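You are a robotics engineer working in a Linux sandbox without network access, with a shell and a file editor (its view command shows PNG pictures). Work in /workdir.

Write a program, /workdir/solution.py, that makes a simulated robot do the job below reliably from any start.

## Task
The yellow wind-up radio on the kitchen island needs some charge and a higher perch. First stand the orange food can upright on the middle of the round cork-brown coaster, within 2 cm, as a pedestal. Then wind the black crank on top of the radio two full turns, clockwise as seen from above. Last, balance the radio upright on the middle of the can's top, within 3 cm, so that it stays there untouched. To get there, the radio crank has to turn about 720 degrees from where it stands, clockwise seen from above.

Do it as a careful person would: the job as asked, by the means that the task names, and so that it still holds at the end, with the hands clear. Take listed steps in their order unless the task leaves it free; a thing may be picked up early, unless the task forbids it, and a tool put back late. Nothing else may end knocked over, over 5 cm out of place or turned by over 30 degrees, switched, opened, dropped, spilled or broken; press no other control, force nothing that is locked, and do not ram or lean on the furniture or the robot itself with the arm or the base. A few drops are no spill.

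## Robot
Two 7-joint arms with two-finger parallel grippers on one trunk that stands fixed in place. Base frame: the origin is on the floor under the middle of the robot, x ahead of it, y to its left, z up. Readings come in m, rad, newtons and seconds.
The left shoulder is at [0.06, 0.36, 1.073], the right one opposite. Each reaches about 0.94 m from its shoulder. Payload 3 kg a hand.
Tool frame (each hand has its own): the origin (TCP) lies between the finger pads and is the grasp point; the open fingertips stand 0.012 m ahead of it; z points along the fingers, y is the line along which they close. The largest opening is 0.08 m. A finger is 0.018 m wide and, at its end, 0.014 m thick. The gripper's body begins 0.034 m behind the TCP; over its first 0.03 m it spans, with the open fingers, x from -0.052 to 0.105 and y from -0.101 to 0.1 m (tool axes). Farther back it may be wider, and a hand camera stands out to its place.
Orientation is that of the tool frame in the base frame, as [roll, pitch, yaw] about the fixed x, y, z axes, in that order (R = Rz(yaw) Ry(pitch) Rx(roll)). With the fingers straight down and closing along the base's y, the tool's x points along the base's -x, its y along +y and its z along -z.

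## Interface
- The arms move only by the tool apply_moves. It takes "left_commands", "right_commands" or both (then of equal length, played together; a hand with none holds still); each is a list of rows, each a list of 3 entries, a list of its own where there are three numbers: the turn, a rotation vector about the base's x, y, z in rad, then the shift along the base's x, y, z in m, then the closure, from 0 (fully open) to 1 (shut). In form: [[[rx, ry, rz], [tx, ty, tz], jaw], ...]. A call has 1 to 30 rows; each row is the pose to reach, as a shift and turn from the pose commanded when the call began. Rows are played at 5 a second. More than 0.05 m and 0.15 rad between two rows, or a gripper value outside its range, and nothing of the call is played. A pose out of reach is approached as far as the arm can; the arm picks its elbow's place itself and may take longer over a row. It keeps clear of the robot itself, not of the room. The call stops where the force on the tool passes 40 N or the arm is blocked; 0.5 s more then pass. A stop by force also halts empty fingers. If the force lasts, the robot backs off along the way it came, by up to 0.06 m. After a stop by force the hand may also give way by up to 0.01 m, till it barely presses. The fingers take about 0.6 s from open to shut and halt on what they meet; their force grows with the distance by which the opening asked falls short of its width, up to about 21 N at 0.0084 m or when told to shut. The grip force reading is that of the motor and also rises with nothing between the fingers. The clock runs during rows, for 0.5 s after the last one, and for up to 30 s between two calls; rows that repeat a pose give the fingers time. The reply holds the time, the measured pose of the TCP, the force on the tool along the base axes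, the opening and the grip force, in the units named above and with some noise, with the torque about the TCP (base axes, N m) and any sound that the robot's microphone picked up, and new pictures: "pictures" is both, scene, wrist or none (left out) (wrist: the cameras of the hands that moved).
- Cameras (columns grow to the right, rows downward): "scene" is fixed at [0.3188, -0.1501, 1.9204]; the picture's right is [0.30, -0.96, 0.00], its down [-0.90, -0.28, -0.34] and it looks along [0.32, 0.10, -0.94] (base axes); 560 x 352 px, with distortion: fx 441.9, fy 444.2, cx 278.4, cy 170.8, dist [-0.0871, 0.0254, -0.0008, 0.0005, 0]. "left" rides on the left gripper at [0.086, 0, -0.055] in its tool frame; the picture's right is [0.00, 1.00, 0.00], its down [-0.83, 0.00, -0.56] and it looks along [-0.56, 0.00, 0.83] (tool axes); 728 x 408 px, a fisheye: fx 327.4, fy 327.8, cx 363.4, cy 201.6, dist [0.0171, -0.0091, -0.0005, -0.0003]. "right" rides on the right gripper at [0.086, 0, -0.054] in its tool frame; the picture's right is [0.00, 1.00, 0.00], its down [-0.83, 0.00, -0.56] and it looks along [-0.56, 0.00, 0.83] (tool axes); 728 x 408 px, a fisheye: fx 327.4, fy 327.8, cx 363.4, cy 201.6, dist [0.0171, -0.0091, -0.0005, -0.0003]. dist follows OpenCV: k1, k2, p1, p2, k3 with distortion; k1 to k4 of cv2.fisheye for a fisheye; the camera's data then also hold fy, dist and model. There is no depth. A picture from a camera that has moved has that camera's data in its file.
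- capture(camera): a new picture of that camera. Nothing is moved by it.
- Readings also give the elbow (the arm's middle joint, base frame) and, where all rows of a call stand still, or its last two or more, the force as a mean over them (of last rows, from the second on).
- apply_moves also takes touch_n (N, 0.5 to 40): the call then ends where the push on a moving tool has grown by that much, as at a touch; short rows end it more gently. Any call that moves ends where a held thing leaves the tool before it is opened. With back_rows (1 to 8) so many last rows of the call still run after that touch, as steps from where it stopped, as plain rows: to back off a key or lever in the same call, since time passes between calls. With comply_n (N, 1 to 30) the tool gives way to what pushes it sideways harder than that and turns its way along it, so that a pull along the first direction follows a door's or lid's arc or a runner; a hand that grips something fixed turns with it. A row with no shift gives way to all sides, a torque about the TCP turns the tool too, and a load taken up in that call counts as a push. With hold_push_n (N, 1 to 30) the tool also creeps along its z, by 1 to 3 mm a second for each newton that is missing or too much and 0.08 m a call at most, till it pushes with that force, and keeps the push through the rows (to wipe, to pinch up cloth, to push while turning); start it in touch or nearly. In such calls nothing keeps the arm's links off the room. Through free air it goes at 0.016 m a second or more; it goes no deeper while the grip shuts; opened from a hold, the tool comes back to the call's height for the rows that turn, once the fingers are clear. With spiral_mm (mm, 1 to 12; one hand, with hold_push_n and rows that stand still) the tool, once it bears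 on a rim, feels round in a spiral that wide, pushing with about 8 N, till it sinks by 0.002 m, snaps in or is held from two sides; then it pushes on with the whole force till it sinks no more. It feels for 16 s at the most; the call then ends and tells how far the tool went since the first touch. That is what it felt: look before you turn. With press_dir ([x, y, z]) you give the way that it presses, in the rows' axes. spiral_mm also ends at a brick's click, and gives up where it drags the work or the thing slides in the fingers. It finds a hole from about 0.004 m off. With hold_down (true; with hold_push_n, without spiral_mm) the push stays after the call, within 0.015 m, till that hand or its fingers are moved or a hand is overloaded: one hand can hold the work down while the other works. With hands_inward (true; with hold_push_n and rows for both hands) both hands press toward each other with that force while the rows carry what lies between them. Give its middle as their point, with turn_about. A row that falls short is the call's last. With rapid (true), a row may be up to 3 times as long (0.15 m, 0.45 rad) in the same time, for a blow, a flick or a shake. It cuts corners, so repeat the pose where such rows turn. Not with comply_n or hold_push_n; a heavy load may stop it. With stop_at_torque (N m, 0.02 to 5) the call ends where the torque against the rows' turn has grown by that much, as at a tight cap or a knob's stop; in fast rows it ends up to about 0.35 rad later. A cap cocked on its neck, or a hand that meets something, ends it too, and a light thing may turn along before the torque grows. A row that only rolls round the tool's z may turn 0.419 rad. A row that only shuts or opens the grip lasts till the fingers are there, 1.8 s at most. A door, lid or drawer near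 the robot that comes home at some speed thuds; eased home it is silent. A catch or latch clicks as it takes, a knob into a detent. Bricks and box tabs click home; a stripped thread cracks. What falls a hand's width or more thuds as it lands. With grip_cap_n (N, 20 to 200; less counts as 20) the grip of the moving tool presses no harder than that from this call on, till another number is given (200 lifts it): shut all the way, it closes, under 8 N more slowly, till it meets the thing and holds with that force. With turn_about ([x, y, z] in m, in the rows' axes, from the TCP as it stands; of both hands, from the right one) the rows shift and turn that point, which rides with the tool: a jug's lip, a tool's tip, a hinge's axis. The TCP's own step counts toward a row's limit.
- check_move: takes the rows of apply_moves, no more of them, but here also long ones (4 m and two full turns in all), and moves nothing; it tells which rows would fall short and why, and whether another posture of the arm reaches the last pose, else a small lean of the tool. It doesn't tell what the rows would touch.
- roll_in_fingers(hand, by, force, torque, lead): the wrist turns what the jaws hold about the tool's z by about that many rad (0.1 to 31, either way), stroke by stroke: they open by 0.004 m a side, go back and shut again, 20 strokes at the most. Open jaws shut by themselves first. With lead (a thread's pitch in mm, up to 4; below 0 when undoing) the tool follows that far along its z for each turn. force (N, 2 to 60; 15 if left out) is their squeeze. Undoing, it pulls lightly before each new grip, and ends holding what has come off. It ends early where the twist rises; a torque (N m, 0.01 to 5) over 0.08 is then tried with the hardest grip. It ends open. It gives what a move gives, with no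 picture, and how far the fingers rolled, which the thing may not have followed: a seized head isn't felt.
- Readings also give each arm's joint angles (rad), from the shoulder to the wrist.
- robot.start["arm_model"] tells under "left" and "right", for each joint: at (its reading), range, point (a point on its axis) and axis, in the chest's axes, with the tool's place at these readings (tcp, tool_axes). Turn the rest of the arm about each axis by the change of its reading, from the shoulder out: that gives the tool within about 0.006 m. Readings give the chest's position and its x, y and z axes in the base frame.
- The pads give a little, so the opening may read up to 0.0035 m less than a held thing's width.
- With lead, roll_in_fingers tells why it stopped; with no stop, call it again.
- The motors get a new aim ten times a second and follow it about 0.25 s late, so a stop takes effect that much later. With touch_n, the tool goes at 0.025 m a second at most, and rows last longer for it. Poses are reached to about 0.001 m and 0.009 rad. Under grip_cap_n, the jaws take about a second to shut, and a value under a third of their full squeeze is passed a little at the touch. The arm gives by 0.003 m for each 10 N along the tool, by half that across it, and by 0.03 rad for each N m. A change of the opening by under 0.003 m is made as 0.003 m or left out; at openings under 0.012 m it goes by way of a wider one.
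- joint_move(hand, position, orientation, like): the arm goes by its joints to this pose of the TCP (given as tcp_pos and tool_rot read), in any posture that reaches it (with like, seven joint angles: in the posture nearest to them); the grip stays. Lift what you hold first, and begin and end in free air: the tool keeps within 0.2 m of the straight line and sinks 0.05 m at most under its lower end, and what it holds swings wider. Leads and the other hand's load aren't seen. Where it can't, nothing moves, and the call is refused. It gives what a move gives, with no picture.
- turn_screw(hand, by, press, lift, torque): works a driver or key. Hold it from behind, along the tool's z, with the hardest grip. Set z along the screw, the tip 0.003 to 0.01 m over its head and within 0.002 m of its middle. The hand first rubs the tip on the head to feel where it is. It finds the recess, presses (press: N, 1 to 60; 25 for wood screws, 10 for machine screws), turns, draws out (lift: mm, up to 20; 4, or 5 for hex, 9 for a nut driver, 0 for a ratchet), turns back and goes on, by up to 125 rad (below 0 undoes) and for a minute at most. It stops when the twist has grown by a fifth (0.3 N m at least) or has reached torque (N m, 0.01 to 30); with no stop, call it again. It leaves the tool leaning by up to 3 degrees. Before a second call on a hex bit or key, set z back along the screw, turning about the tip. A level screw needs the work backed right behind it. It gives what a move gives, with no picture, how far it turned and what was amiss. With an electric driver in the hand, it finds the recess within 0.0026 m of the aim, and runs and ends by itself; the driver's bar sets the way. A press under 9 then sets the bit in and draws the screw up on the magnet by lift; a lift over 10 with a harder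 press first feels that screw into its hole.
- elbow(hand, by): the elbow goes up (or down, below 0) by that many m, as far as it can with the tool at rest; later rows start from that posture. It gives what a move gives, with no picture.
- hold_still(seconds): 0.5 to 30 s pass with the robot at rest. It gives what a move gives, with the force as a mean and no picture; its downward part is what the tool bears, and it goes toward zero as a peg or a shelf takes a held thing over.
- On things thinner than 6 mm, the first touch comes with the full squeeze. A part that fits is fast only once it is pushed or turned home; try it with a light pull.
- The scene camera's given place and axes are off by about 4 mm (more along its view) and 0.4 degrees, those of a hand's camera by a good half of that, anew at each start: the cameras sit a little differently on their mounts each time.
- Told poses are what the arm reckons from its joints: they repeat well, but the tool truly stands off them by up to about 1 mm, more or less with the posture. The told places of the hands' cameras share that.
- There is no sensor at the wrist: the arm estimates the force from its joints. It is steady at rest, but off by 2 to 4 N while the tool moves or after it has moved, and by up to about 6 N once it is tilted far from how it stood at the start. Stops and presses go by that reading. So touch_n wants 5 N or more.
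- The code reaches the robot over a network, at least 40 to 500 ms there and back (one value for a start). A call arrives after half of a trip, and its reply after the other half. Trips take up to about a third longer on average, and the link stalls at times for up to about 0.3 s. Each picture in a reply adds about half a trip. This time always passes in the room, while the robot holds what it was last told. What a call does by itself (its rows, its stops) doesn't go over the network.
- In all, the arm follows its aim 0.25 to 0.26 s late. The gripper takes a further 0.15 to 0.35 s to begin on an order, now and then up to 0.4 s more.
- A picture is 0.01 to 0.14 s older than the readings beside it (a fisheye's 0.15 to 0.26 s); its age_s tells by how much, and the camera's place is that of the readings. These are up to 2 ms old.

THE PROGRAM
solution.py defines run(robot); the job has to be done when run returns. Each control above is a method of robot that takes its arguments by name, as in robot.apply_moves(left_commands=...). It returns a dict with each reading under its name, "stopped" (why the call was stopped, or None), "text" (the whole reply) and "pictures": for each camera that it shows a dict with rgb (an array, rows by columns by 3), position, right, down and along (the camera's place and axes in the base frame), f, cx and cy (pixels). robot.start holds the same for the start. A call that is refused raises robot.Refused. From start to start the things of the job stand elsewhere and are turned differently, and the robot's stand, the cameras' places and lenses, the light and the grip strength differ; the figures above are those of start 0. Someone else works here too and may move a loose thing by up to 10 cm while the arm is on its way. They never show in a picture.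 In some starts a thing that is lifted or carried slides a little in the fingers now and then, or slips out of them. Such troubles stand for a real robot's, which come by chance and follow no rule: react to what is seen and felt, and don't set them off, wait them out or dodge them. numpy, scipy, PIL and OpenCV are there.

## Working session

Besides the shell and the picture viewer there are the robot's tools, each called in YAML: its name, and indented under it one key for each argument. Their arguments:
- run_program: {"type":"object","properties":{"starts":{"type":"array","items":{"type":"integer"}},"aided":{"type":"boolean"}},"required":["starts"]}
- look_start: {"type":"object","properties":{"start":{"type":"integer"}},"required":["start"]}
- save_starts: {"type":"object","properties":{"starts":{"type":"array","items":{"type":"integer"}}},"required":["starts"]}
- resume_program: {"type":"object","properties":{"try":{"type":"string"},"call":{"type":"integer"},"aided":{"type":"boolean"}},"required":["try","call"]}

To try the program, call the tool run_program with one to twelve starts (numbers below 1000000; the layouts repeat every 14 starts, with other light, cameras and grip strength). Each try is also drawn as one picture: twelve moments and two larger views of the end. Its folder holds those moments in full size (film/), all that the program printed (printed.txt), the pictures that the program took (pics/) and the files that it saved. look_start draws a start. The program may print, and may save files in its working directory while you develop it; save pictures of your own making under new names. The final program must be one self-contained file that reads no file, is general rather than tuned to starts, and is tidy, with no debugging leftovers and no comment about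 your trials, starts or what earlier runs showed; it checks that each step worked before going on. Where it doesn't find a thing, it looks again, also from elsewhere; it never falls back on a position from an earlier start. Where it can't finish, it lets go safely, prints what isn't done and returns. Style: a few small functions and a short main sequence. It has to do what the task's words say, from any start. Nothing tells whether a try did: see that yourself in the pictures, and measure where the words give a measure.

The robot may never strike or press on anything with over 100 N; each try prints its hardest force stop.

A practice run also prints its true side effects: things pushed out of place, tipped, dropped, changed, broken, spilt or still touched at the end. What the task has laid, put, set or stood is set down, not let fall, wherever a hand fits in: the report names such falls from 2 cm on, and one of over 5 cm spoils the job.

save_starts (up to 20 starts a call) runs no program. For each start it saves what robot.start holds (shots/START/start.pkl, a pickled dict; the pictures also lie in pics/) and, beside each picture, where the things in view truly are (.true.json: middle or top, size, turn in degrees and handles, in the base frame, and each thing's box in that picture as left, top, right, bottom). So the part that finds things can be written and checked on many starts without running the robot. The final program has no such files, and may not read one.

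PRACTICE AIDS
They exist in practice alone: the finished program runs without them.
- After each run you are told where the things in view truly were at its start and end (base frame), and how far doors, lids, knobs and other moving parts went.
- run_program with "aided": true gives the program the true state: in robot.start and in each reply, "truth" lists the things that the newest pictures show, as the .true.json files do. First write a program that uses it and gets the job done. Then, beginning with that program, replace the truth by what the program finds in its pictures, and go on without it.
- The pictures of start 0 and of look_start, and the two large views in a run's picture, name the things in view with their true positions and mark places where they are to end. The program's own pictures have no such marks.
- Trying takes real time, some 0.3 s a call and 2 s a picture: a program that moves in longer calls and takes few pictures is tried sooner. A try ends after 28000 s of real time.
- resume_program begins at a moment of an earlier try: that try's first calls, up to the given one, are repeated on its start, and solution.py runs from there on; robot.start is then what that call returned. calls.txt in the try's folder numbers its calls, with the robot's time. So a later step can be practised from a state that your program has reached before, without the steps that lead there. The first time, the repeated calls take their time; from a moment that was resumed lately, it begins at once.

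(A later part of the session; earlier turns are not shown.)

View /workdir/dev/radio.png

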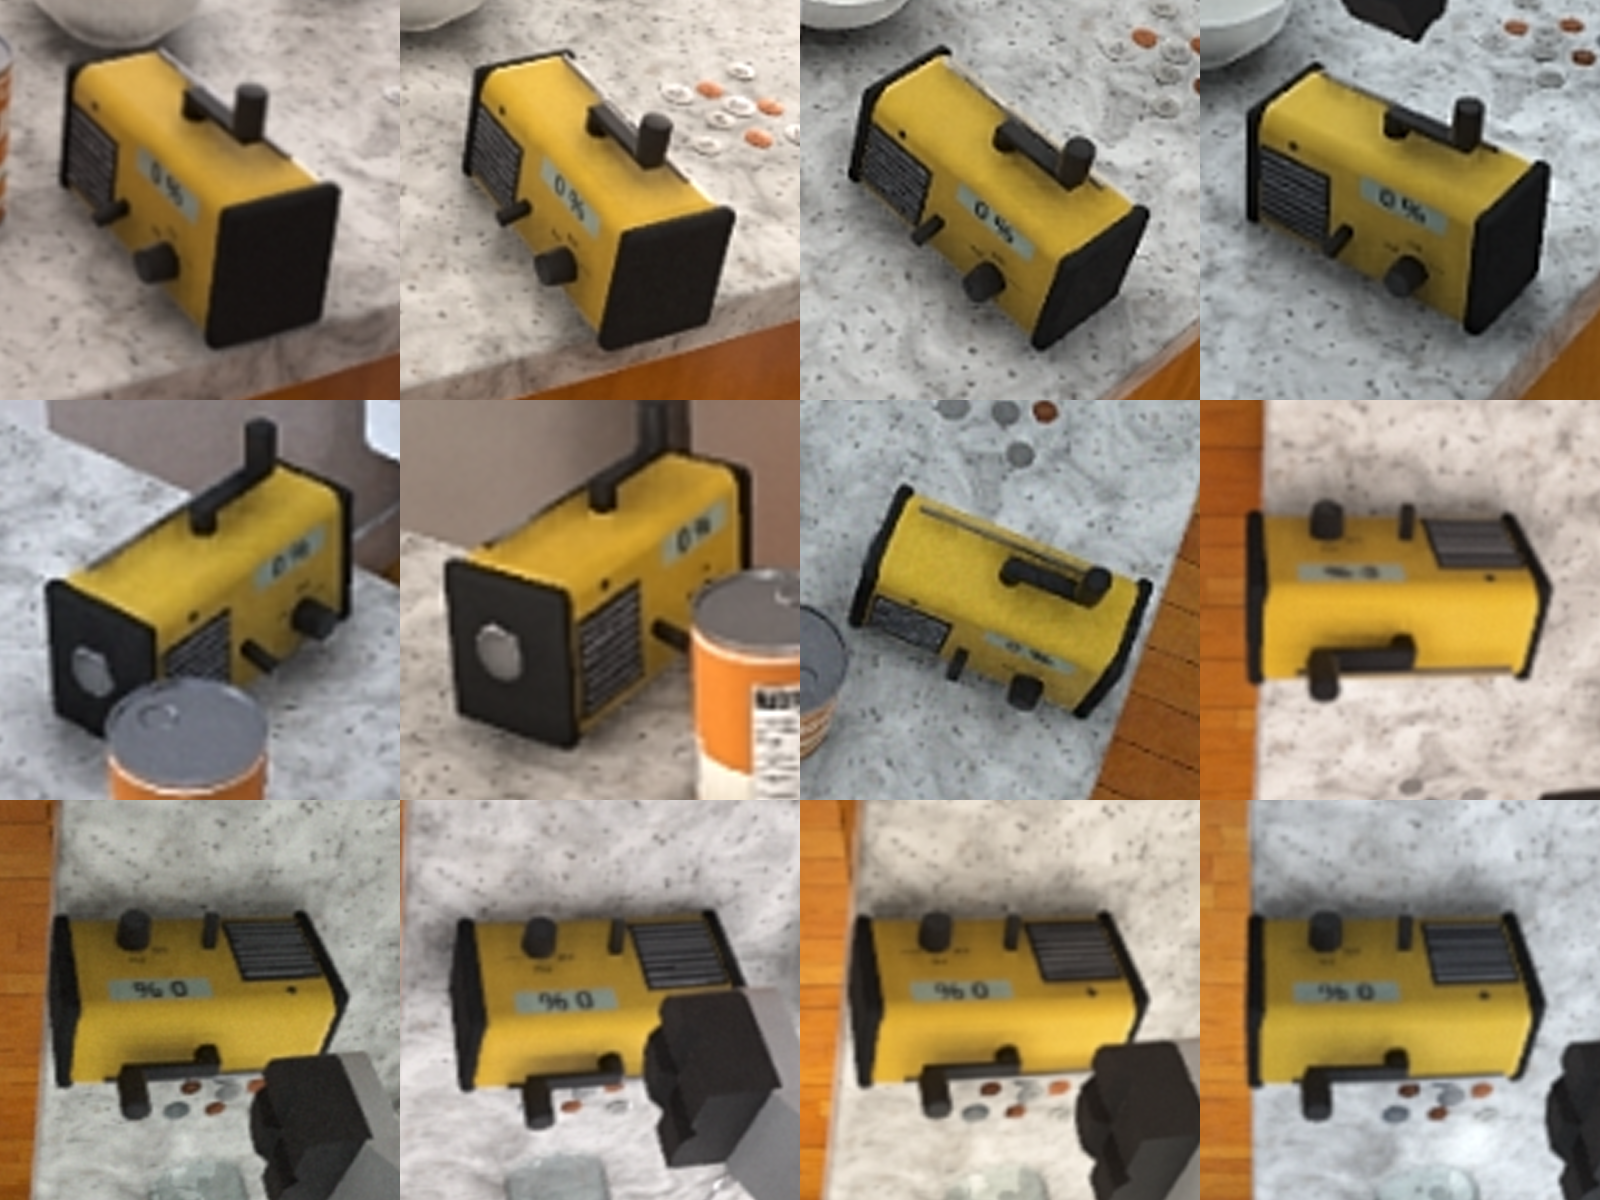

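View /workdir/dev/wrist.png

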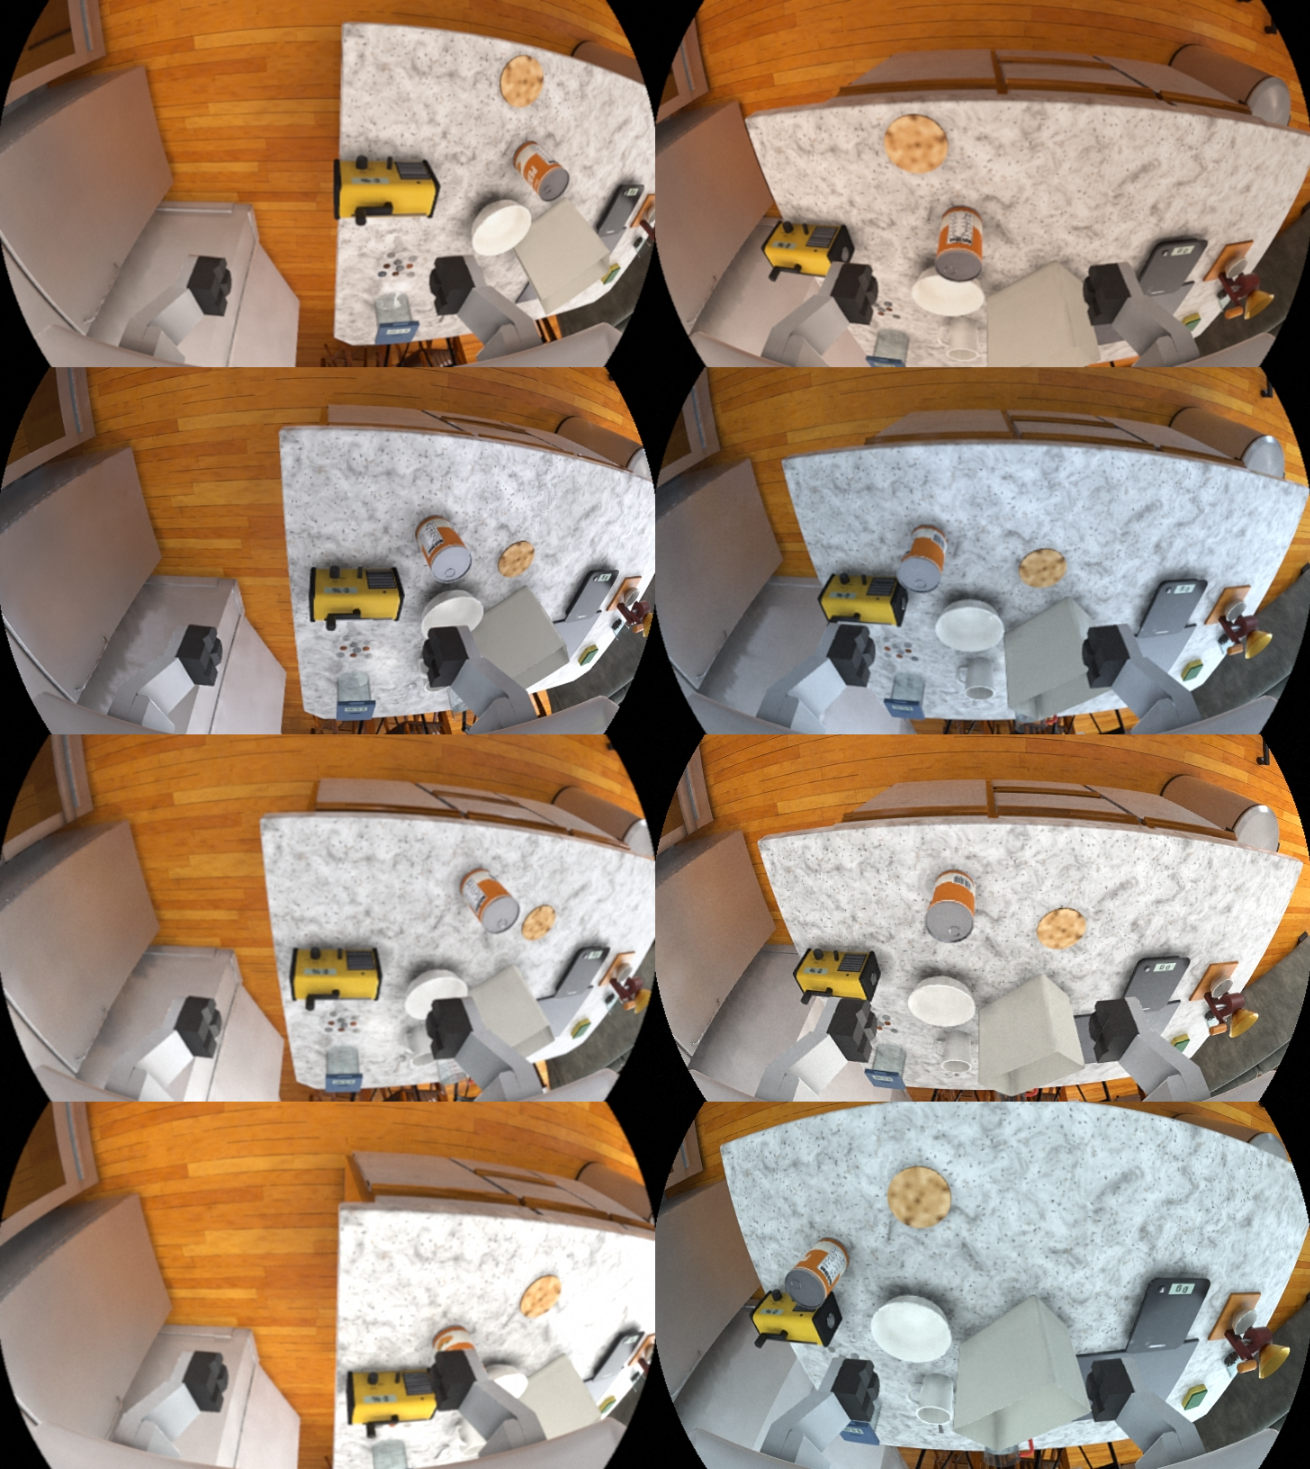

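```bash
cd /workdir; cat > dev/lib.py <<'EOF'
import numpy as np, pickle
from scipy.spatial.transform import Rotation as Rot
np.set_printoptions(precision=4, suppress=True, linewidth=160)
def tool(yaw_close, tilt=0.0):
    """closing axis (tool y) at azimuth yaw_close; tilt about closing axis (positive: fingers lean to -tool x)"""
    y=np.array([np.cos(yaw_close),np.sin(yaw_close),0]); z=np.array([0,0,-1.0]); x=np.cross(y,z)
    return Rot.from_matrix(np.c_[x,y,z])*Rot.from_rotvec([0,-tilt,0])
class Arm:
    def __init__(s,robot,side,st):
        s.robot,s.side,s.st=robot,side,st; s.jaw=0.0
    @property
    def pos(s): return np.array(s.st['r'][s.side+'_tcp_pos'])
    @property
    def rot(s): return Rot.from_euler('xyz',s.st['r'][s.side+'_tool_rot'])
    def get(s,k): return np.array(s.st['r'][s.side+'_'+k])
    def path(s,poses,**kw):
        for i in range(0,len(poses),30):
            p0,r0=s.pos,s.rot
            rows=[[list((r*r0.inv()).as_rotvec()),list(np.array(p)-p0),s.jaw] for p,r in poses[i:i+30]]
            s.st['r']=s.robot.apply_moves(**{s.side+'_commands':rows},**kw)
            if s.st['r']['stopped']: print('STOP',s.st['r']['stopped']); break
        return s.st['r']
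    def go(s,p,r=None,step=0.035,**kw):
        p0,r0=s.pos,s.rot; r=r0 if r is None else r; p=np.array(p,float)
        rv=(r*r0.inv()).as_rotvec()
        n=int(max(1,np.ceil(np.linalg.norm(p-p0)/step),np.ceil(np.linalg.norm(rv)/0.12)))
        return s.path([(p0+(p-p0)*k/n,Rot.from_rotvec(rv*k/n)*r0) for k in range(1,n+1)],**kw)
    def grip(s,w,**kw):
        s.jaw=float(np.clip(1-w/0.08,0,1))
        s.st['r']=s.robot.apply_moves(**{s.side+'_commands':[[[0,0,0],[0,0,0],s.jaw]]*3},**kw); return s.st['r']
    def show(s,tag=''):
        print(tag,'t',s.st['r']['time_s'],'p',s.pos,'F',s.get('contact_force'),'T',s.get('ft_torque'),'w',s.get('grip_width'),s.get('grip_force'))
def truth(r): return {t['name']:t for t in r.get('truth',[])}
def brief(r):
    T=truth(r)
    for n,t in T.items():
        if n=='radio crank': print('   crank',t['now'],t['pivot'],t['handles'])
        elif 'size' in t and n in('crank weather radio','peaches can','coaster'): print('   ',n,t['centre'],t['yaw'],t['tilt'])
EOF
cat > dev/e1.py <<'EOF'
def run(robot):
    st={'r':robot.start}; R=Arm(robot,'right',st); L=Arm(robot,'left',st)
    print(type(robot.start['truth']), str(robot.start['truth'])[:300])
    T=truth(robot.start); piv=np.array(T['radio crank']['pivot'])
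    r0=tool(np.pi/2)
    R.go(piv+[-0.06,0,0.14],r0,pictures='wrist'); R.show('look'); print(st['r']['text'])
    R.go(piv+[-0.0,0,0.09],r0,pictures='wrist'); R.show('look')
    R.go(piv+[0,-0.048,0.08],r0); R.grip(0.05)
    R.go(piv+[0,-0.048,0.028],r0,step=0.015,touch_n=8); R.show('at knob')
    R.grip(0.0,pictures='both'); R.show('gripped'); brief(st['r'])
    for q in range(8):
        a=-np.pi/2-np.pi/2*(q+np.arange(1,9)/8)
        R.path([(piv+[0.048*np.cos(x),0.048*np.sin(x),0.028],r0) for x in a],pictures='scene'); R.show(f'q{q}'); brief(st['r'])
    R.grip(0.05); R.go(R.pos+[0,0,0.08],pictures='both'); brief(st['r'])
EOF
cat dev/lib.py dev/e1.py > solution.py
```

```text
(no output)
```

run_program:
  starts: [0]
  aided: true

```text
start 0: the program ran to its end; ended at 34 s after 16 calls; force stops 0; side effects: none; picture: runs/002_start0/film.png
truly, at the start (base frame, m): peaches can middle [0.592, -0.059, 0.965], turned 148.0 degrees; coaster middle [0.726, 0.085, 0.913], turned -170.0 degrees; radio crank middle [0.77, -0.227, 1.021], turned to -0.0 degrees (shut 0.0, open 360.0); crank weather radio middle [0.77, -0.193, 0.958], turned -90.0 degrees; radio band dial middle [0.726, -0.235, 0.94], turned to 0.0 degrees (shut 0.0, open 120.0); radio switch middle [0.726, -0.187, 0.943], turned to -0.0 degrees (shut 0.0, open 30.0)
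truly, at the end (base frame, m): peaches can middle [0.592, -0.059, 0.965], turned 148.0 degrees; coaster middle [0.726, 0.085, 0.913], turned -170.0 degrees; radio crank middle [0.769, -0.226, 1.021], turned to 16.0 degrees (shut 0.0, open 360.0); crank weather radio middle [0.768, -0.193, 0.958], turned -73.0 degrees; radio band dial middle [0.738, -0.246, 0.94], turned to 0.0 degrees (shut 0.0, open 120.0); radio switch middle [0.724, -0.2, 0.943], turned to -0.0 degrees (shut 0.0, open 30.0); nickel coin middle [0.998, -0.181, 0.911], turned -92.0 degrees; nickel coin middle [1.026, -0.16, 0.911], turned 162.0 degrees; quarter coin middle [1.016, -0.123, 0.911], turned -179.0 degrees; penny coin middle [1.039, -0.186, 0.911], turned -160.0 degrees; quarter coin middle [1.05, -0.15, 0.911], turned 128.0 degrees; cereal bowl middle [0.88, 0.05, 0.941], turned 180.0 degrees; penny coin middle [1.043, -0.126, 0.911], turned 147.0 degrees; quarter coin middle [1.071, -0.193, 0.911], turned -126.0 degrees; penny coin middle [1.072, -0.158, 0.911], turned 94.0 degrees; nickel coin middle [1.08, -0.114, 0.911], turned -145.0 degrees
truly, parts that move: radio crank turns from 0 (shut) to 360 (open) degrees: -0 at the start, -1 to 24.3 on the way, 16 at the end; radio band dial turns from 0 (shut) to 120 (open) degrees: 0 at the start, 0 to 0 on the way, 0 at the end; radio switch turns from 0 (shut) to 30 (open) degrees: -0 at the start, -0 to -0 on the way, -0 at the end; coin bank lid turns from 0 (shut) to 90 (open) degrees: -0 at the start, -0 to -0 on the way, -0 at the end
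0
    peaches can [0.592, -0.059, 0.965] 148.0 0
    coaster [0.726, 0.085, 0.913] -170.0 0
   crank 2.5 [0.724, -0.147, 1.01] [[0.722, -0.195, 1.031]]
    crank weather radio [0.724, -0.145, 0.958] -89.0 0
q1 t 16.1 p [ 0.7705 -0.1469  1.0373] F [-1.3 -2.  -0.8] T [ 0.03 -0.15  0.01] w 0.0174 20.9
    peaches can [0.592, -0.059, 0.965] 148.0 0
    coaster [0.726, 0.085, 0.913] -170.0 0
   crank 10.1 [0.771, -0.098, 1.01] [[0.77, -0.146, 1.031]]
    crank weather radio [0.771, -0.097, 0.958] -81.0 0
q2 t 18.4 p [ 0.818  -0.195   1.0382] F [-0.2 -0.6 -1.7] T [ 0.06  0.   -0.13] w 0.0174 21.7
    peaches can [0.592, -0.059, 0.965] 148.0 0
    coaster [0.726, 0.085, 0.913] -170.0 0
   crank 24.3 [0.817, -0.147, 1.01] [[0.818, -0.195, 1.032]]
    crank weather radio [0.816, -0.145, 0.959] -64.0 0
q3 t 20.7 p [ 0.7694 -0.2434  1.0381] F [ 0.1 -1.3 -1.8] T [ 0.1   0.12 -0.1 ] w 0.0174 21.2
    peaches can [0.592, -0.059, 0.965] 148.0 0
    coaster [0.726, 0.085, 0.913] -170.0 0
   crank 9.3 [0.772, -0.195, 1.01] [[0.77, -0.243, 1.031]]
    crank weather radio [0.772, -0.193, 0.958] -83.0 0
q4 t 22.9 p [ 0.7225 -0.1941  1.0381] F [-1.5 -1.5 -1.3] T [ 0.34 -0.08 -0.03] w 0.0174 20.8
    peaches can [0.592, -0.059, 0.965] 148.0 0
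    coaster [0.726, 0.085, 0.913] -170.0 0
   crank -1.0 [0.725, -0.146, 1.01] [[0.723, -0.194, 1.031]]
    crank weather radio [0.725, -0.144, 0.958] -94.0 0
q5 t 25.2 p [ 0.7699 -0.1477  1.0381] F [-1.6 -2.6 -0.4] T [ 0.29 -0.14 -0.04] w 0.0174 20.8
    peaches can [0.592, -0.059, 0.965] 148.0 0
    coaster [0.726, 0.085, 0.913] -170.0 0
   crank 9.8 [0.772, -0.099, 1.01] [[0.77, -0.147, 1.031]]
    crank weather radio [0.772, -0.097, 0.958] -83.0 0
q6 t 27.5 p [ 0.8184 -0.1952  1.0386] F [-0.8 -1.7 -1.2] T [-0.03 -0.06  0.03] w 0.0174 21.1
    peaches can [0.592, -0.059, 0.965] 148.0 0
    coaster [0.726, 0.085, 0.913] -170.0 0
   crank 17.1 [0.816, -0.147, 1.01] [[0.818, -0.195, 1.031]]
    crank weather radio [0.815, -0.145, 0.958] -70.0 0
q7 t 29.7 p [ 0.7695 -0.243   1.038 ] F [-1.  -0.9  0.3] T [ 0.12  0.08 -0.04] w 0.0174 20.4
    peaches can [0.592, -0.059, 0.965] 148.0 0
    coaster [0.726, 0.085, 0.913] -170.0 0
   crank 16.0 [0.769, -0.195, 1.01] [[0.77, -0.243, 1.031]]
    crank weather radio [0.768, -0.193, 0.958] -73.0 0
    peaches can [0.592, -0.059, 0.965] 148.0 0
    coaster [0.726, 0.085, 0.913] -170.0 0
   crank 16.0 [0.769, -0.195, 1.01] [[0.769, -0.243, 1.031]]
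    crank weather radio [0.768, -0.193, 0.958] -73.0 0
```

```bash
cd /workdir; head -40 runs/002_start0/printed.txt | cut -c1-400; ls runs/002_start0 runs/002_start0/pics; cat runs/002_start0/calls.txt | cut -c1-150 | head
```

```text
<class 'list'> [{'name': 'peaches can', 'centre': [0.592, -0.059, 0.965], 'size': [0.074, 0.072, 0.11], 'yaw': 148.0, 'tilt': 0, 'foot_top_z': [0.91, 1.02]}, {'name': 'coaster', 'centre': [0.726, 0.085, 0.913], 'size': [0.1, 0.1, 0.006], 'yaw': -170.0, 'tilt': 0, 'foot_top_z': [0.91, 0.916]}, {'name': 'radio crank
look t 2.4 p [ 0.7093 -0.1951  1.1505] F [-0.8 -1.6  1.7] T [ 0.07  0.14 -0.05] w 0.08 0.2
time_s: 2.4
left_tcp_pos: [0.5481, 0.162, 1.2681]
left_tool_rot: [-3.14, 0.005, 3.141]
left_contact_force: [-0.1, 0.6, -0.8]
left_ft_torque: [-0.19, 0.16, -0.11]
left_grip_width: 0.08
left_grip_force: 0.1
left_joint angles: [0.307, -0.093, 0.073, 1.67, 0.007, 1.557, 0.38]
left_elbow: [0.109, 0.3381, 1.3949]
right_tcp_pos: [0.7093, -0.1951, 1.1505]
right_tool_rot: [3.141, 0.0, -3.14]
right_contact_force: [-0.8, -1.6, 1.7]
right_ft_torque: [0.07, 0.14, -0.05]
right_grip_width: 0.08
right_grip_force: 0.2
right_joint angles: [0.164, 0.368, 0.108, 1.367, -0.04, 1.408, 0.271]
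right_elbow: [0.246, -0.3202, 1.338]
right joints allow a turn about the tool's z of: [1.92, -4.014]
chest position: [-0.0002, -0.0001, 1.0731]
chest axes: [[1.0, 0.0001, 0.0003], [-0.0001, 1.0, 0.0001], [-0.0003, -0.0001, 1.0]]
look t 3.8 p [ 0.7711 -0.1948  1.0991] F [-0.7 -0.8  0.2] T [ 0.09 -0.01 -0.08] w 0.08 0.0
at knob t 9.2 p [ 0.7699 -0.2435  1.0382] F [-0.9 -1.1  0.5] T [0.07 0.02 0.01] w 0.0499 0.0
gripped t 10.8 p [ 0.7699 -0.2434  1.038 ] F [-0.8 -1.   0.6] T [0.04 0.06 0.01] w 0.0174 20.6
    peaches can [0.592, -0.059, 0.965] 148.0 0
    coaster [0.726, 0.085, 0.913] -170.0 0
   crank -0.0 [0.77, -0.195, 1.01] [[0.77, -0.243, 1.031]]
    crank weather radio [0.77, -0.193, 0.958] -90.0 0
q0 t 13.1 p [ 0.7221 -0.1949  1.0378] F [-0.8 -5.4  1.1] T [0.41 0.   0.04] w 0.0174 21.0
    peaches can [0.592, -0.059, 0.965] 148.0 0
    coaster [0.726, 0.085, 0.913] -170.0 0
   crank 2.5 [0.724, -0.147, 1.01] [[0.722, -0.195, 1.031]]
    crank weather radio [0.724, -0.145, 0.958] -89.0 0
q1 t 16.1 p [ 0.7705 -0.1469  1.0373] F [-1.3 -2.  -0.8] T [ 0.03 -0.15  0.01] w 0.0174 20.9
    peaches can [0.592, -0.059, 0.965] 148.0 0
    coaster [0.726, 0.085, 0.913] -170.0 0
   crank 10.1 [0.771, -0.098, 1.01] [[0.77, -0.146, 1.031]]
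    crank weather radio [0.771, -0.097, 0.958] -81.0 0
q2 t 18.4 p [ 0.818  -0.195   1.0382] F [-0.2 -0.6 -1.7] T [ 0.06  0.   -0.13] w 0.0174 21.7
runs/002_start0:
calls.txt
film
film.png
pics
printed.txt
solution.py

runs/002_start0/pics:
000_left.json
000_left.png
000_right.json
000_right.png
000_scene.json
000_scene.png
001_right.json
001_right.png
002_right.json
002_right.png
007_right.json
007_right.png
007_scene.json
007_scene.png
008_scene.json
008_scene.png
009_scene.json
009_scene.png
010_scene.json
010_scene.png
011_scene.json
011_scene.png
012_scene.json
012_scene.png
013_scene.json
013_scene.png
014_scene.json
014_scene.png
015_scene.json
015_scene.png
017_right.json
017_right.png
017_scene.json
017_scene.png
1 2.4 s apply_moves
2 3.8 s apply_moves
3 4.9 s apply_moves
4 6.5 s apply_moves
5 9.2 s apply_moves
6 10.8 s apply_moves
7 13.1 s apply_moves
8 16.1 s apply_moves
9 18.4 s apply_moves
10 20.7 s apply_moves
```

View /workdir/runs/002_start0/film.png

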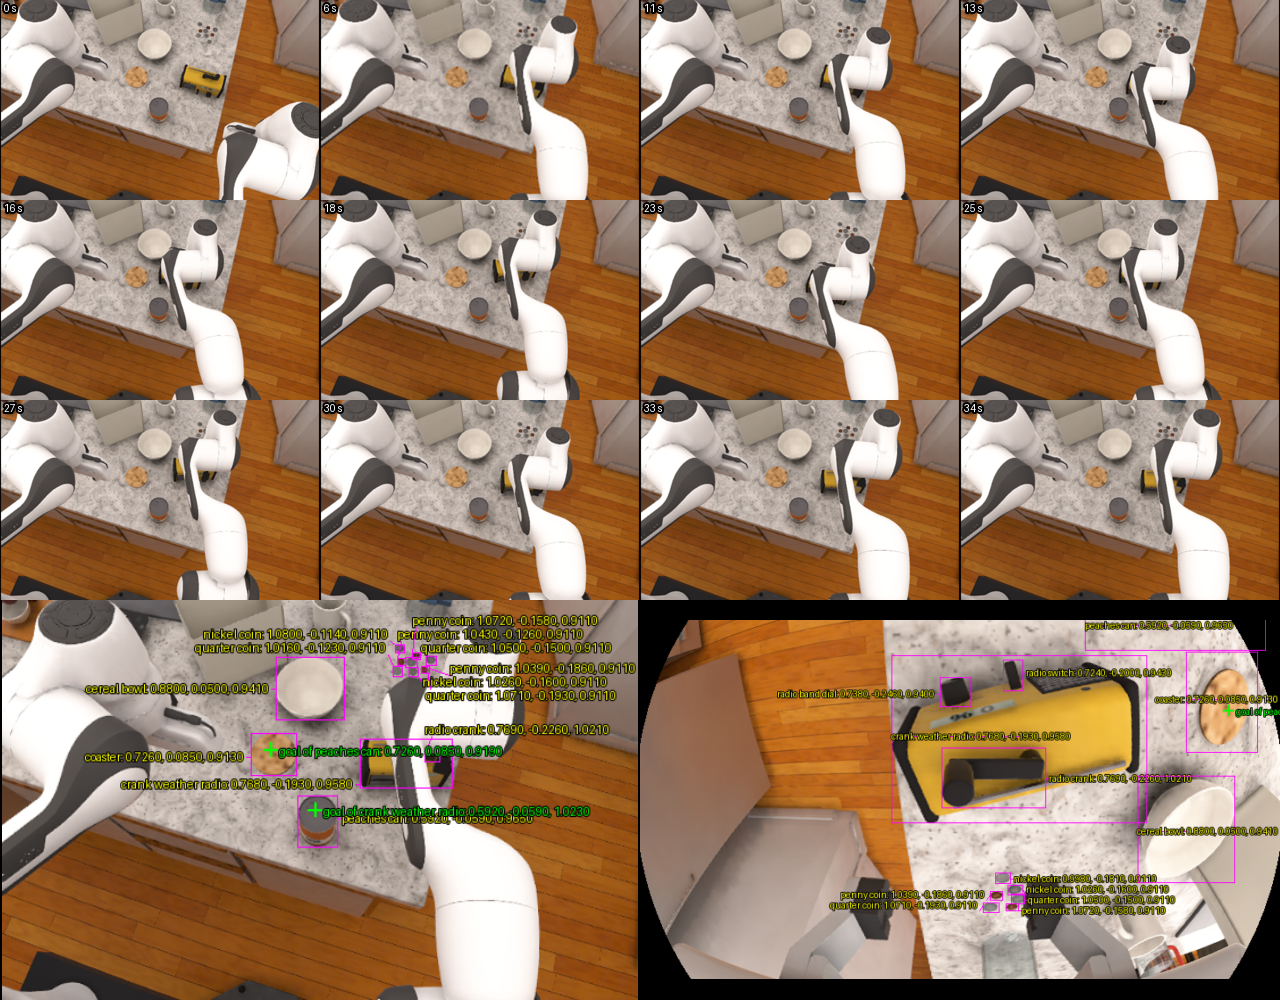

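```bash
cd /workdir; python3 -c "
import cv2,numpy as np
a=[cv2.imread(f'runs/002_start0/pics/{n}_right.png') for n in ('001','002','007','017')]
cv2.imwrite('dev/v.png',np.vstack([np.hstack(a[:2]),np.hstack(a[2:])]))"
cat > dev/e1.py <<'EOF'
def run(robot):
    st={'r':robot.start}; R=Arm(robot,'right',st); L=Arm(robot,'left',st)
    T=truth(robot.start); piv=np.array(T['radio crank']['pivot'])
    r0=tool(np.pi/2)
    R.go(piv+[0,-0.048,0.08],r0); R.grip(0.05)
    R.go(piv+[0,-0.048,0.028],r0,step=0.015); R.show('at knob')
    R.grip(0.0,pictures='both'); R.show('gripped'); brief(st['r'])
    for q in range(4):
        a=-np.pi/6*(q+np.arange(1,9)/8)
        R.path([(piv+[0.048*np.sin(x),-0.048*np.cos(x),0.028],Rot.from_rotvec([0,0,x])*r0) for x in a],pictures='scene'); R.show(f'q{q}'); brief(st['r'])
    R.grip(0.05); R.go(R.pos+[0,0,0.08],pictures='both'); brief(st['r'])
    T=truth(st['r']); piv=np.array(T['radio crank']['pivot']); yaw=np.radians(T['crank weather radio']['yaw'])
    # weigh
    R.grip(0.08); R.go(piv+[0,0,0.08],tool(yaw+np.pi/2),pictures='wrist')
    r=robot.hold_still(seconds=1); st['r']=r; R.show('free')
    R.go(piv+[0,0,-0.015],step=0.01,touch_n=8,pictures='wrist'); R.show('down')
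    R.grip(0.0,pictures='both'); R.show('gripped'); brief(st['r'])
    R.go(R.pos+[0,0,0.03],step=0.01,pictures='both'); R.show('lifted'); brief(st['r'])
    r=robot.hold_still(seconds=1); st['r']=r; R.show('held')
    R.go(R.pos+[0,0,-0.035],step=0.005,touch_n=6,pictures='both'); R.show('down'); brief(st['r'])
    R.grip(0.08); R.go(R.pos+[0,0,0.1],pictures='both'); brief(st['r'])
EOF
cat dev/lib.py dev/e1.py > solution.py
```

```text
(no output)
```

View /workdir/dev/v.png

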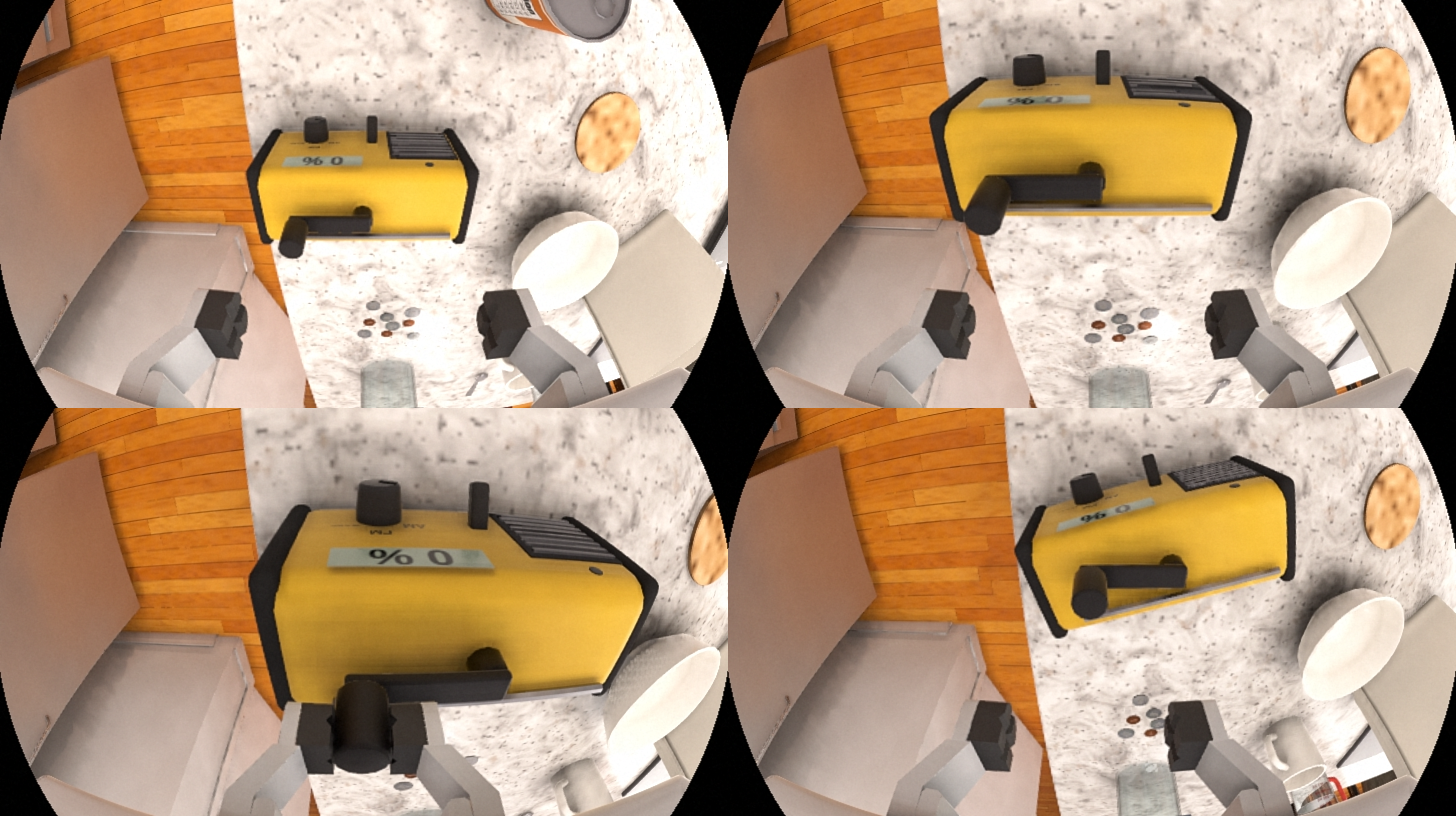

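run_program:
  starts: [0]
  aided: true

```text
start 0: the program ran to its end; ended at 40 s after 20 calls; force stops 0; side effects: none; picture: runs/003_start0/film.png
truly, at the start (base frame, m): peaches can middle [0.592, -0.059, 0.965], turned 148.0 degrees; coaster middle [0.726, 0.085, 0.913], turned -170.0 degrees; radio crank middle [0.77, -0.227, 1.021], turned to -0.0 degrees (shut 0.0, open 360.0); crank weather radio middle [0.77, -0.193, 0.958], turned -90.0 degrees; radio band dial middle [0.726, -0.235, 0.94], turned to 0.0 degrees (shut 0.0, open 120.0); radio switch middle [0.726, -0.187, 0.943], turned to -0.0 degrees (shut 0.0, open 30.0)
truly, at the end (base frame, m): peaches can middle [0.592, -0.059, 0.965], turned 148.0 degrees; coaster middle [0.726, 0.085, 0.913], turned -170.0 degrees; radio crank middle [0.742, -0.178, 1.021], turned to 120.0 degrees (shut 0.0, open 360.0); crank weather radio middle [0.769, -0.192, 0.958], turned -90.0 degrees; radio switch middle [0.725, -0.186, 0.943], turned to -0.0 degrees (shut 0.0, open 30.0); radio band dial middle [0.725, -0.234, 0.94], turned to 0.0 degrees (shut 0.0, open 120.0); nickel coin middle [0.998, -0.181, 0.911], turned -92.0 degrees; cereal bowl middle [0.88, 0.05, 0.941], turned 180.0 degrees; quarter coin middle [1.016, -0.123, 0.911], turned -179.0 degrees; nickel coin middle [1.026, -0.16, 0.911], turned 162.0 degrees; penny coin middle [1.039, -0.186, 0.911], turned -160.0 degrees; penny coin middle [1.043, -0.126, 0.911], turned 147.0 degrees; quarter coin middle [1.05, -0.15, 0.911], turned 128.0 degrees; quarter coin middle [1.071, -0.193, 0.911], turned -126.0 degrees; penny coin middle [1.072, -0.158, 0.911], turned 94.0 degrees; nickel coin middle [1.08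, -0.114, 0.911], turned -145.0 degrees
truly, parts that move: radio crank turns from 0 (shut) to 360 (open) degrees: -0 at the start, -0 to 120 on the way, 120 at the end; radio band dial turns from 0 (shut) to 120 (open) degrees: 0 at the start, 0 to 0 on the way, 0 at the end; radio switch turns from 0 (shut) to 30 (open) degrees: -0 at the start, -0 to -0 on the way, -0 at the end
.0382] F [-1.7 -3.4  5.3] T [ 0.1  -0.1  -0.16] w 0.0174 20.8
    peaches can [0.592, -0.059, 0.965] 148.0 0
    coaster [0.726, 0.085, 0.913] -170.0 0
   crank 88.9 [0.769, -0.195, 1.01] [[0.722, -0.195, 1.031]]
    crank weather radio [0.77, -0.193, 0.958] -90.0 0
q3 t 16.3 p [ 0.7278 -0.1712  1.0387] F [-4.2 -4.2  6.2] T [ 0.27 -0.05 -0.1 ] w 0.0174 21.2
    peaches can [0.592, -0.059, 0.965] 148.0 0
    coaster [0.726, 0.085, 0.913] -170.0 0
   crank 118.9 [0.769, -0.195, 1.01] [[0.727, -0.171, 1.031]]
    crank weather radio [0.769, -0.193, 0.958] -90.0 0
    peaches can [0.592, -0.059, 0.965] 148.0 0
    coaster [0.726, 0.085, 0.913] -170.0 0
   crank 119.0 [0.769, -0.195, 1.01] [[0.727, -0.171, 1.031]]
    crank weather radio [0.769, -0.193, 0.958] -90.0 0
free t 24.7 p [ 0.7694 -0.1953  1.0897] F [-1.1 -1.   0. ] T [ 0.24  0.04 -0.03] w 0.08 0.0
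STOP stopped in row 10 (right hand): the force on the tool changed by as much as was asked; the commanded pose now lies on the row's line, as far along as the tool got
down t 29.1 p [ 0.7692 -0.1953  1.0072] F [-1.1 -1.5  0.8] T [ 0.11 -0.06 -0.07] w 0.08 0.1
gripped t 30.8 p [ 0.7691 -0.1951  1.0074] F [-0.6 -1.2  0.1] T [ 0.1   0.   -0.01] w 0.0698 21.3
    peaches can [0.592, -0.059, 0.965] 148.0 0
    coaster [0.726, 0.085, 0.913] -170.0 0
   crank 120.0 [0.769, -0.195, 1.01] [[0.727, -0.171, 1.031]]
    crank weather radio [0.769, -0.193, 0.958] -90.0 0
lifted t 32.3 p [ 0.7694 -0.1948  1.0372] F [-1.3 -1.6 -6.7] T [ 0.2   0.01 -0.09] w 0.0698 21.2
    peaches can [0.592, -0.059, 0.965] 148.0 0
    coaster [0.726, 0.085, 0.913] -170.0 0
   crank 120.0 [0.769, -0.194, 1.04] [[0.728, -0.17, 1.061]]
    crank weather radio [0.769, -0.192, 0.988] -90.0 0
held t 34.2 p [ 0.7694 -0.1948  1.037 ] F [-1.3 -1.4 -6.6] T [ 0.16  0.02 -0.08] w 0.0698 20.7
STOP stopped in row 7 (right hand): the force on the tool changed by as much as was asked; the commanded pose now lies on the row's line, as far along as the tool got
down t 36.5 p [ 0.7694 -0.1946  1.0072] F [ 0.5 -1.7 -5.1] T [0.04 0.13 0.04] w 0.0698 21.2
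    peaches can [0.592, -0.059, 0.965] 148.0 0
    coaster [0.726, 0.085, 0.913] -170.0 0
   crank 120.0 [0.769, -0.194, 1.01] [[0.728, -0.17, 1.031]]
    crank weather radio [0.769, -0.192, 0.958] -90.0 0
    peaches can [0.592, -0.059, 0.965] 148.0 0
    coaster [0.726, 0.085, 0.913] -170.0 0
   crank 120.0 [0.769, -0.194, 1.01] [[0.727, -0.17, 1.031]]
    crank weather radio [0.769, -0.192, 0.958] -90.0 0
```

```bash
cd /workdir; cat > dev/cam.py <<'EOF'
import numpy as np, cv2, json, pickle
def project(pic, pts):
    d=np.asarray(pts,float)-pic['position']
    x,y,z=d@pic['right'],d@pic['down'],d@pic['along']
    k=pic['dist']
    if pic['model']=='fisheye':
        r=np.hypot(x,y)+1e-12; t=np.arctan2(r,z); s=t*(1+k[0]*t**2+k[1]*t**4+k[2]*t**6+k[3]*t**8)/r
        u,v=x*s,y*s
    else:
        x,y=x/z,y/z; r2=x*x+y*y; s=1+k[0]*r2+k[1]*r2**2+k[4]*r2**3
        u=x*s+2*k[2]*x*y+k[3]*(r2+2*x*x); v=y*s+k[2]*(r2+2*y*y)+2*k[3]*x*y
        u=np.where(r2>1,9,u)
    return np.stack([pic['f']*u+pic['cx'],pic['fy']*v+pic['cy']],-1)
def rect(pic,z,x0,x1,y0,y1,res):
    X,Y=np.meshgrid(np.arange(x1,x0,-res),np.arange(y1,y0,-res),indexing='ij')
    uv=project(pic,np.stack([X,Y,np.full_like(X,z)],-1)).astype(np.float32)
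    return cv2.remap(pic['rgb'],uv[...,0],uv[...,1],cv2.INTER_LINEAR)
def load(path):
    p={k:(np.array(v) if isinstance(v,list) else v) for k,v in json.load(open(path+'.json')).items()}
    p['rgb']=cv2.imread(path+'.png')[:,:,::-1].copy(); return p
EOF
cd dev; python3 -c "
from cam import *
ims=[]
for i in (0,3,4,5,8,9):
    s=pickle.load(open(f'../shots/{i}/start.pkl','rb'))
    im=rect(s['pictures']['left'],0.91,0.4,1.1,-0.4,0.6,0.002)[:,:,::-1].copy()
    for x in np.arange(0.4,1.1,0.1): cv2.line(im,(0,round((1.1-x)/.002)),(500,round((1.1-x)/.002)),(255,0,0),1); cv2.putText(im,'%.1f'%x,(0,round((1.1-x)/.002)-2),0,.4,(255,0,0))
    for y in np.arange(-0.4,0.6,0.1): cv2.line(im,(round((.6-y)/.002),0),(round((.6-y)/.002),350),(255,0,0),1); cv2.putText(im,'%.1f'%y,(round((.6-y)/.002)+2,345),0,.4,(255,0,0))
    ims.append(im[:350,:500])
cv2.imwrite('v.png',np.vstack([np.hstack(ims[:3]),np.hstack(ims[3:])]))
"
```

```text
(no output)
```

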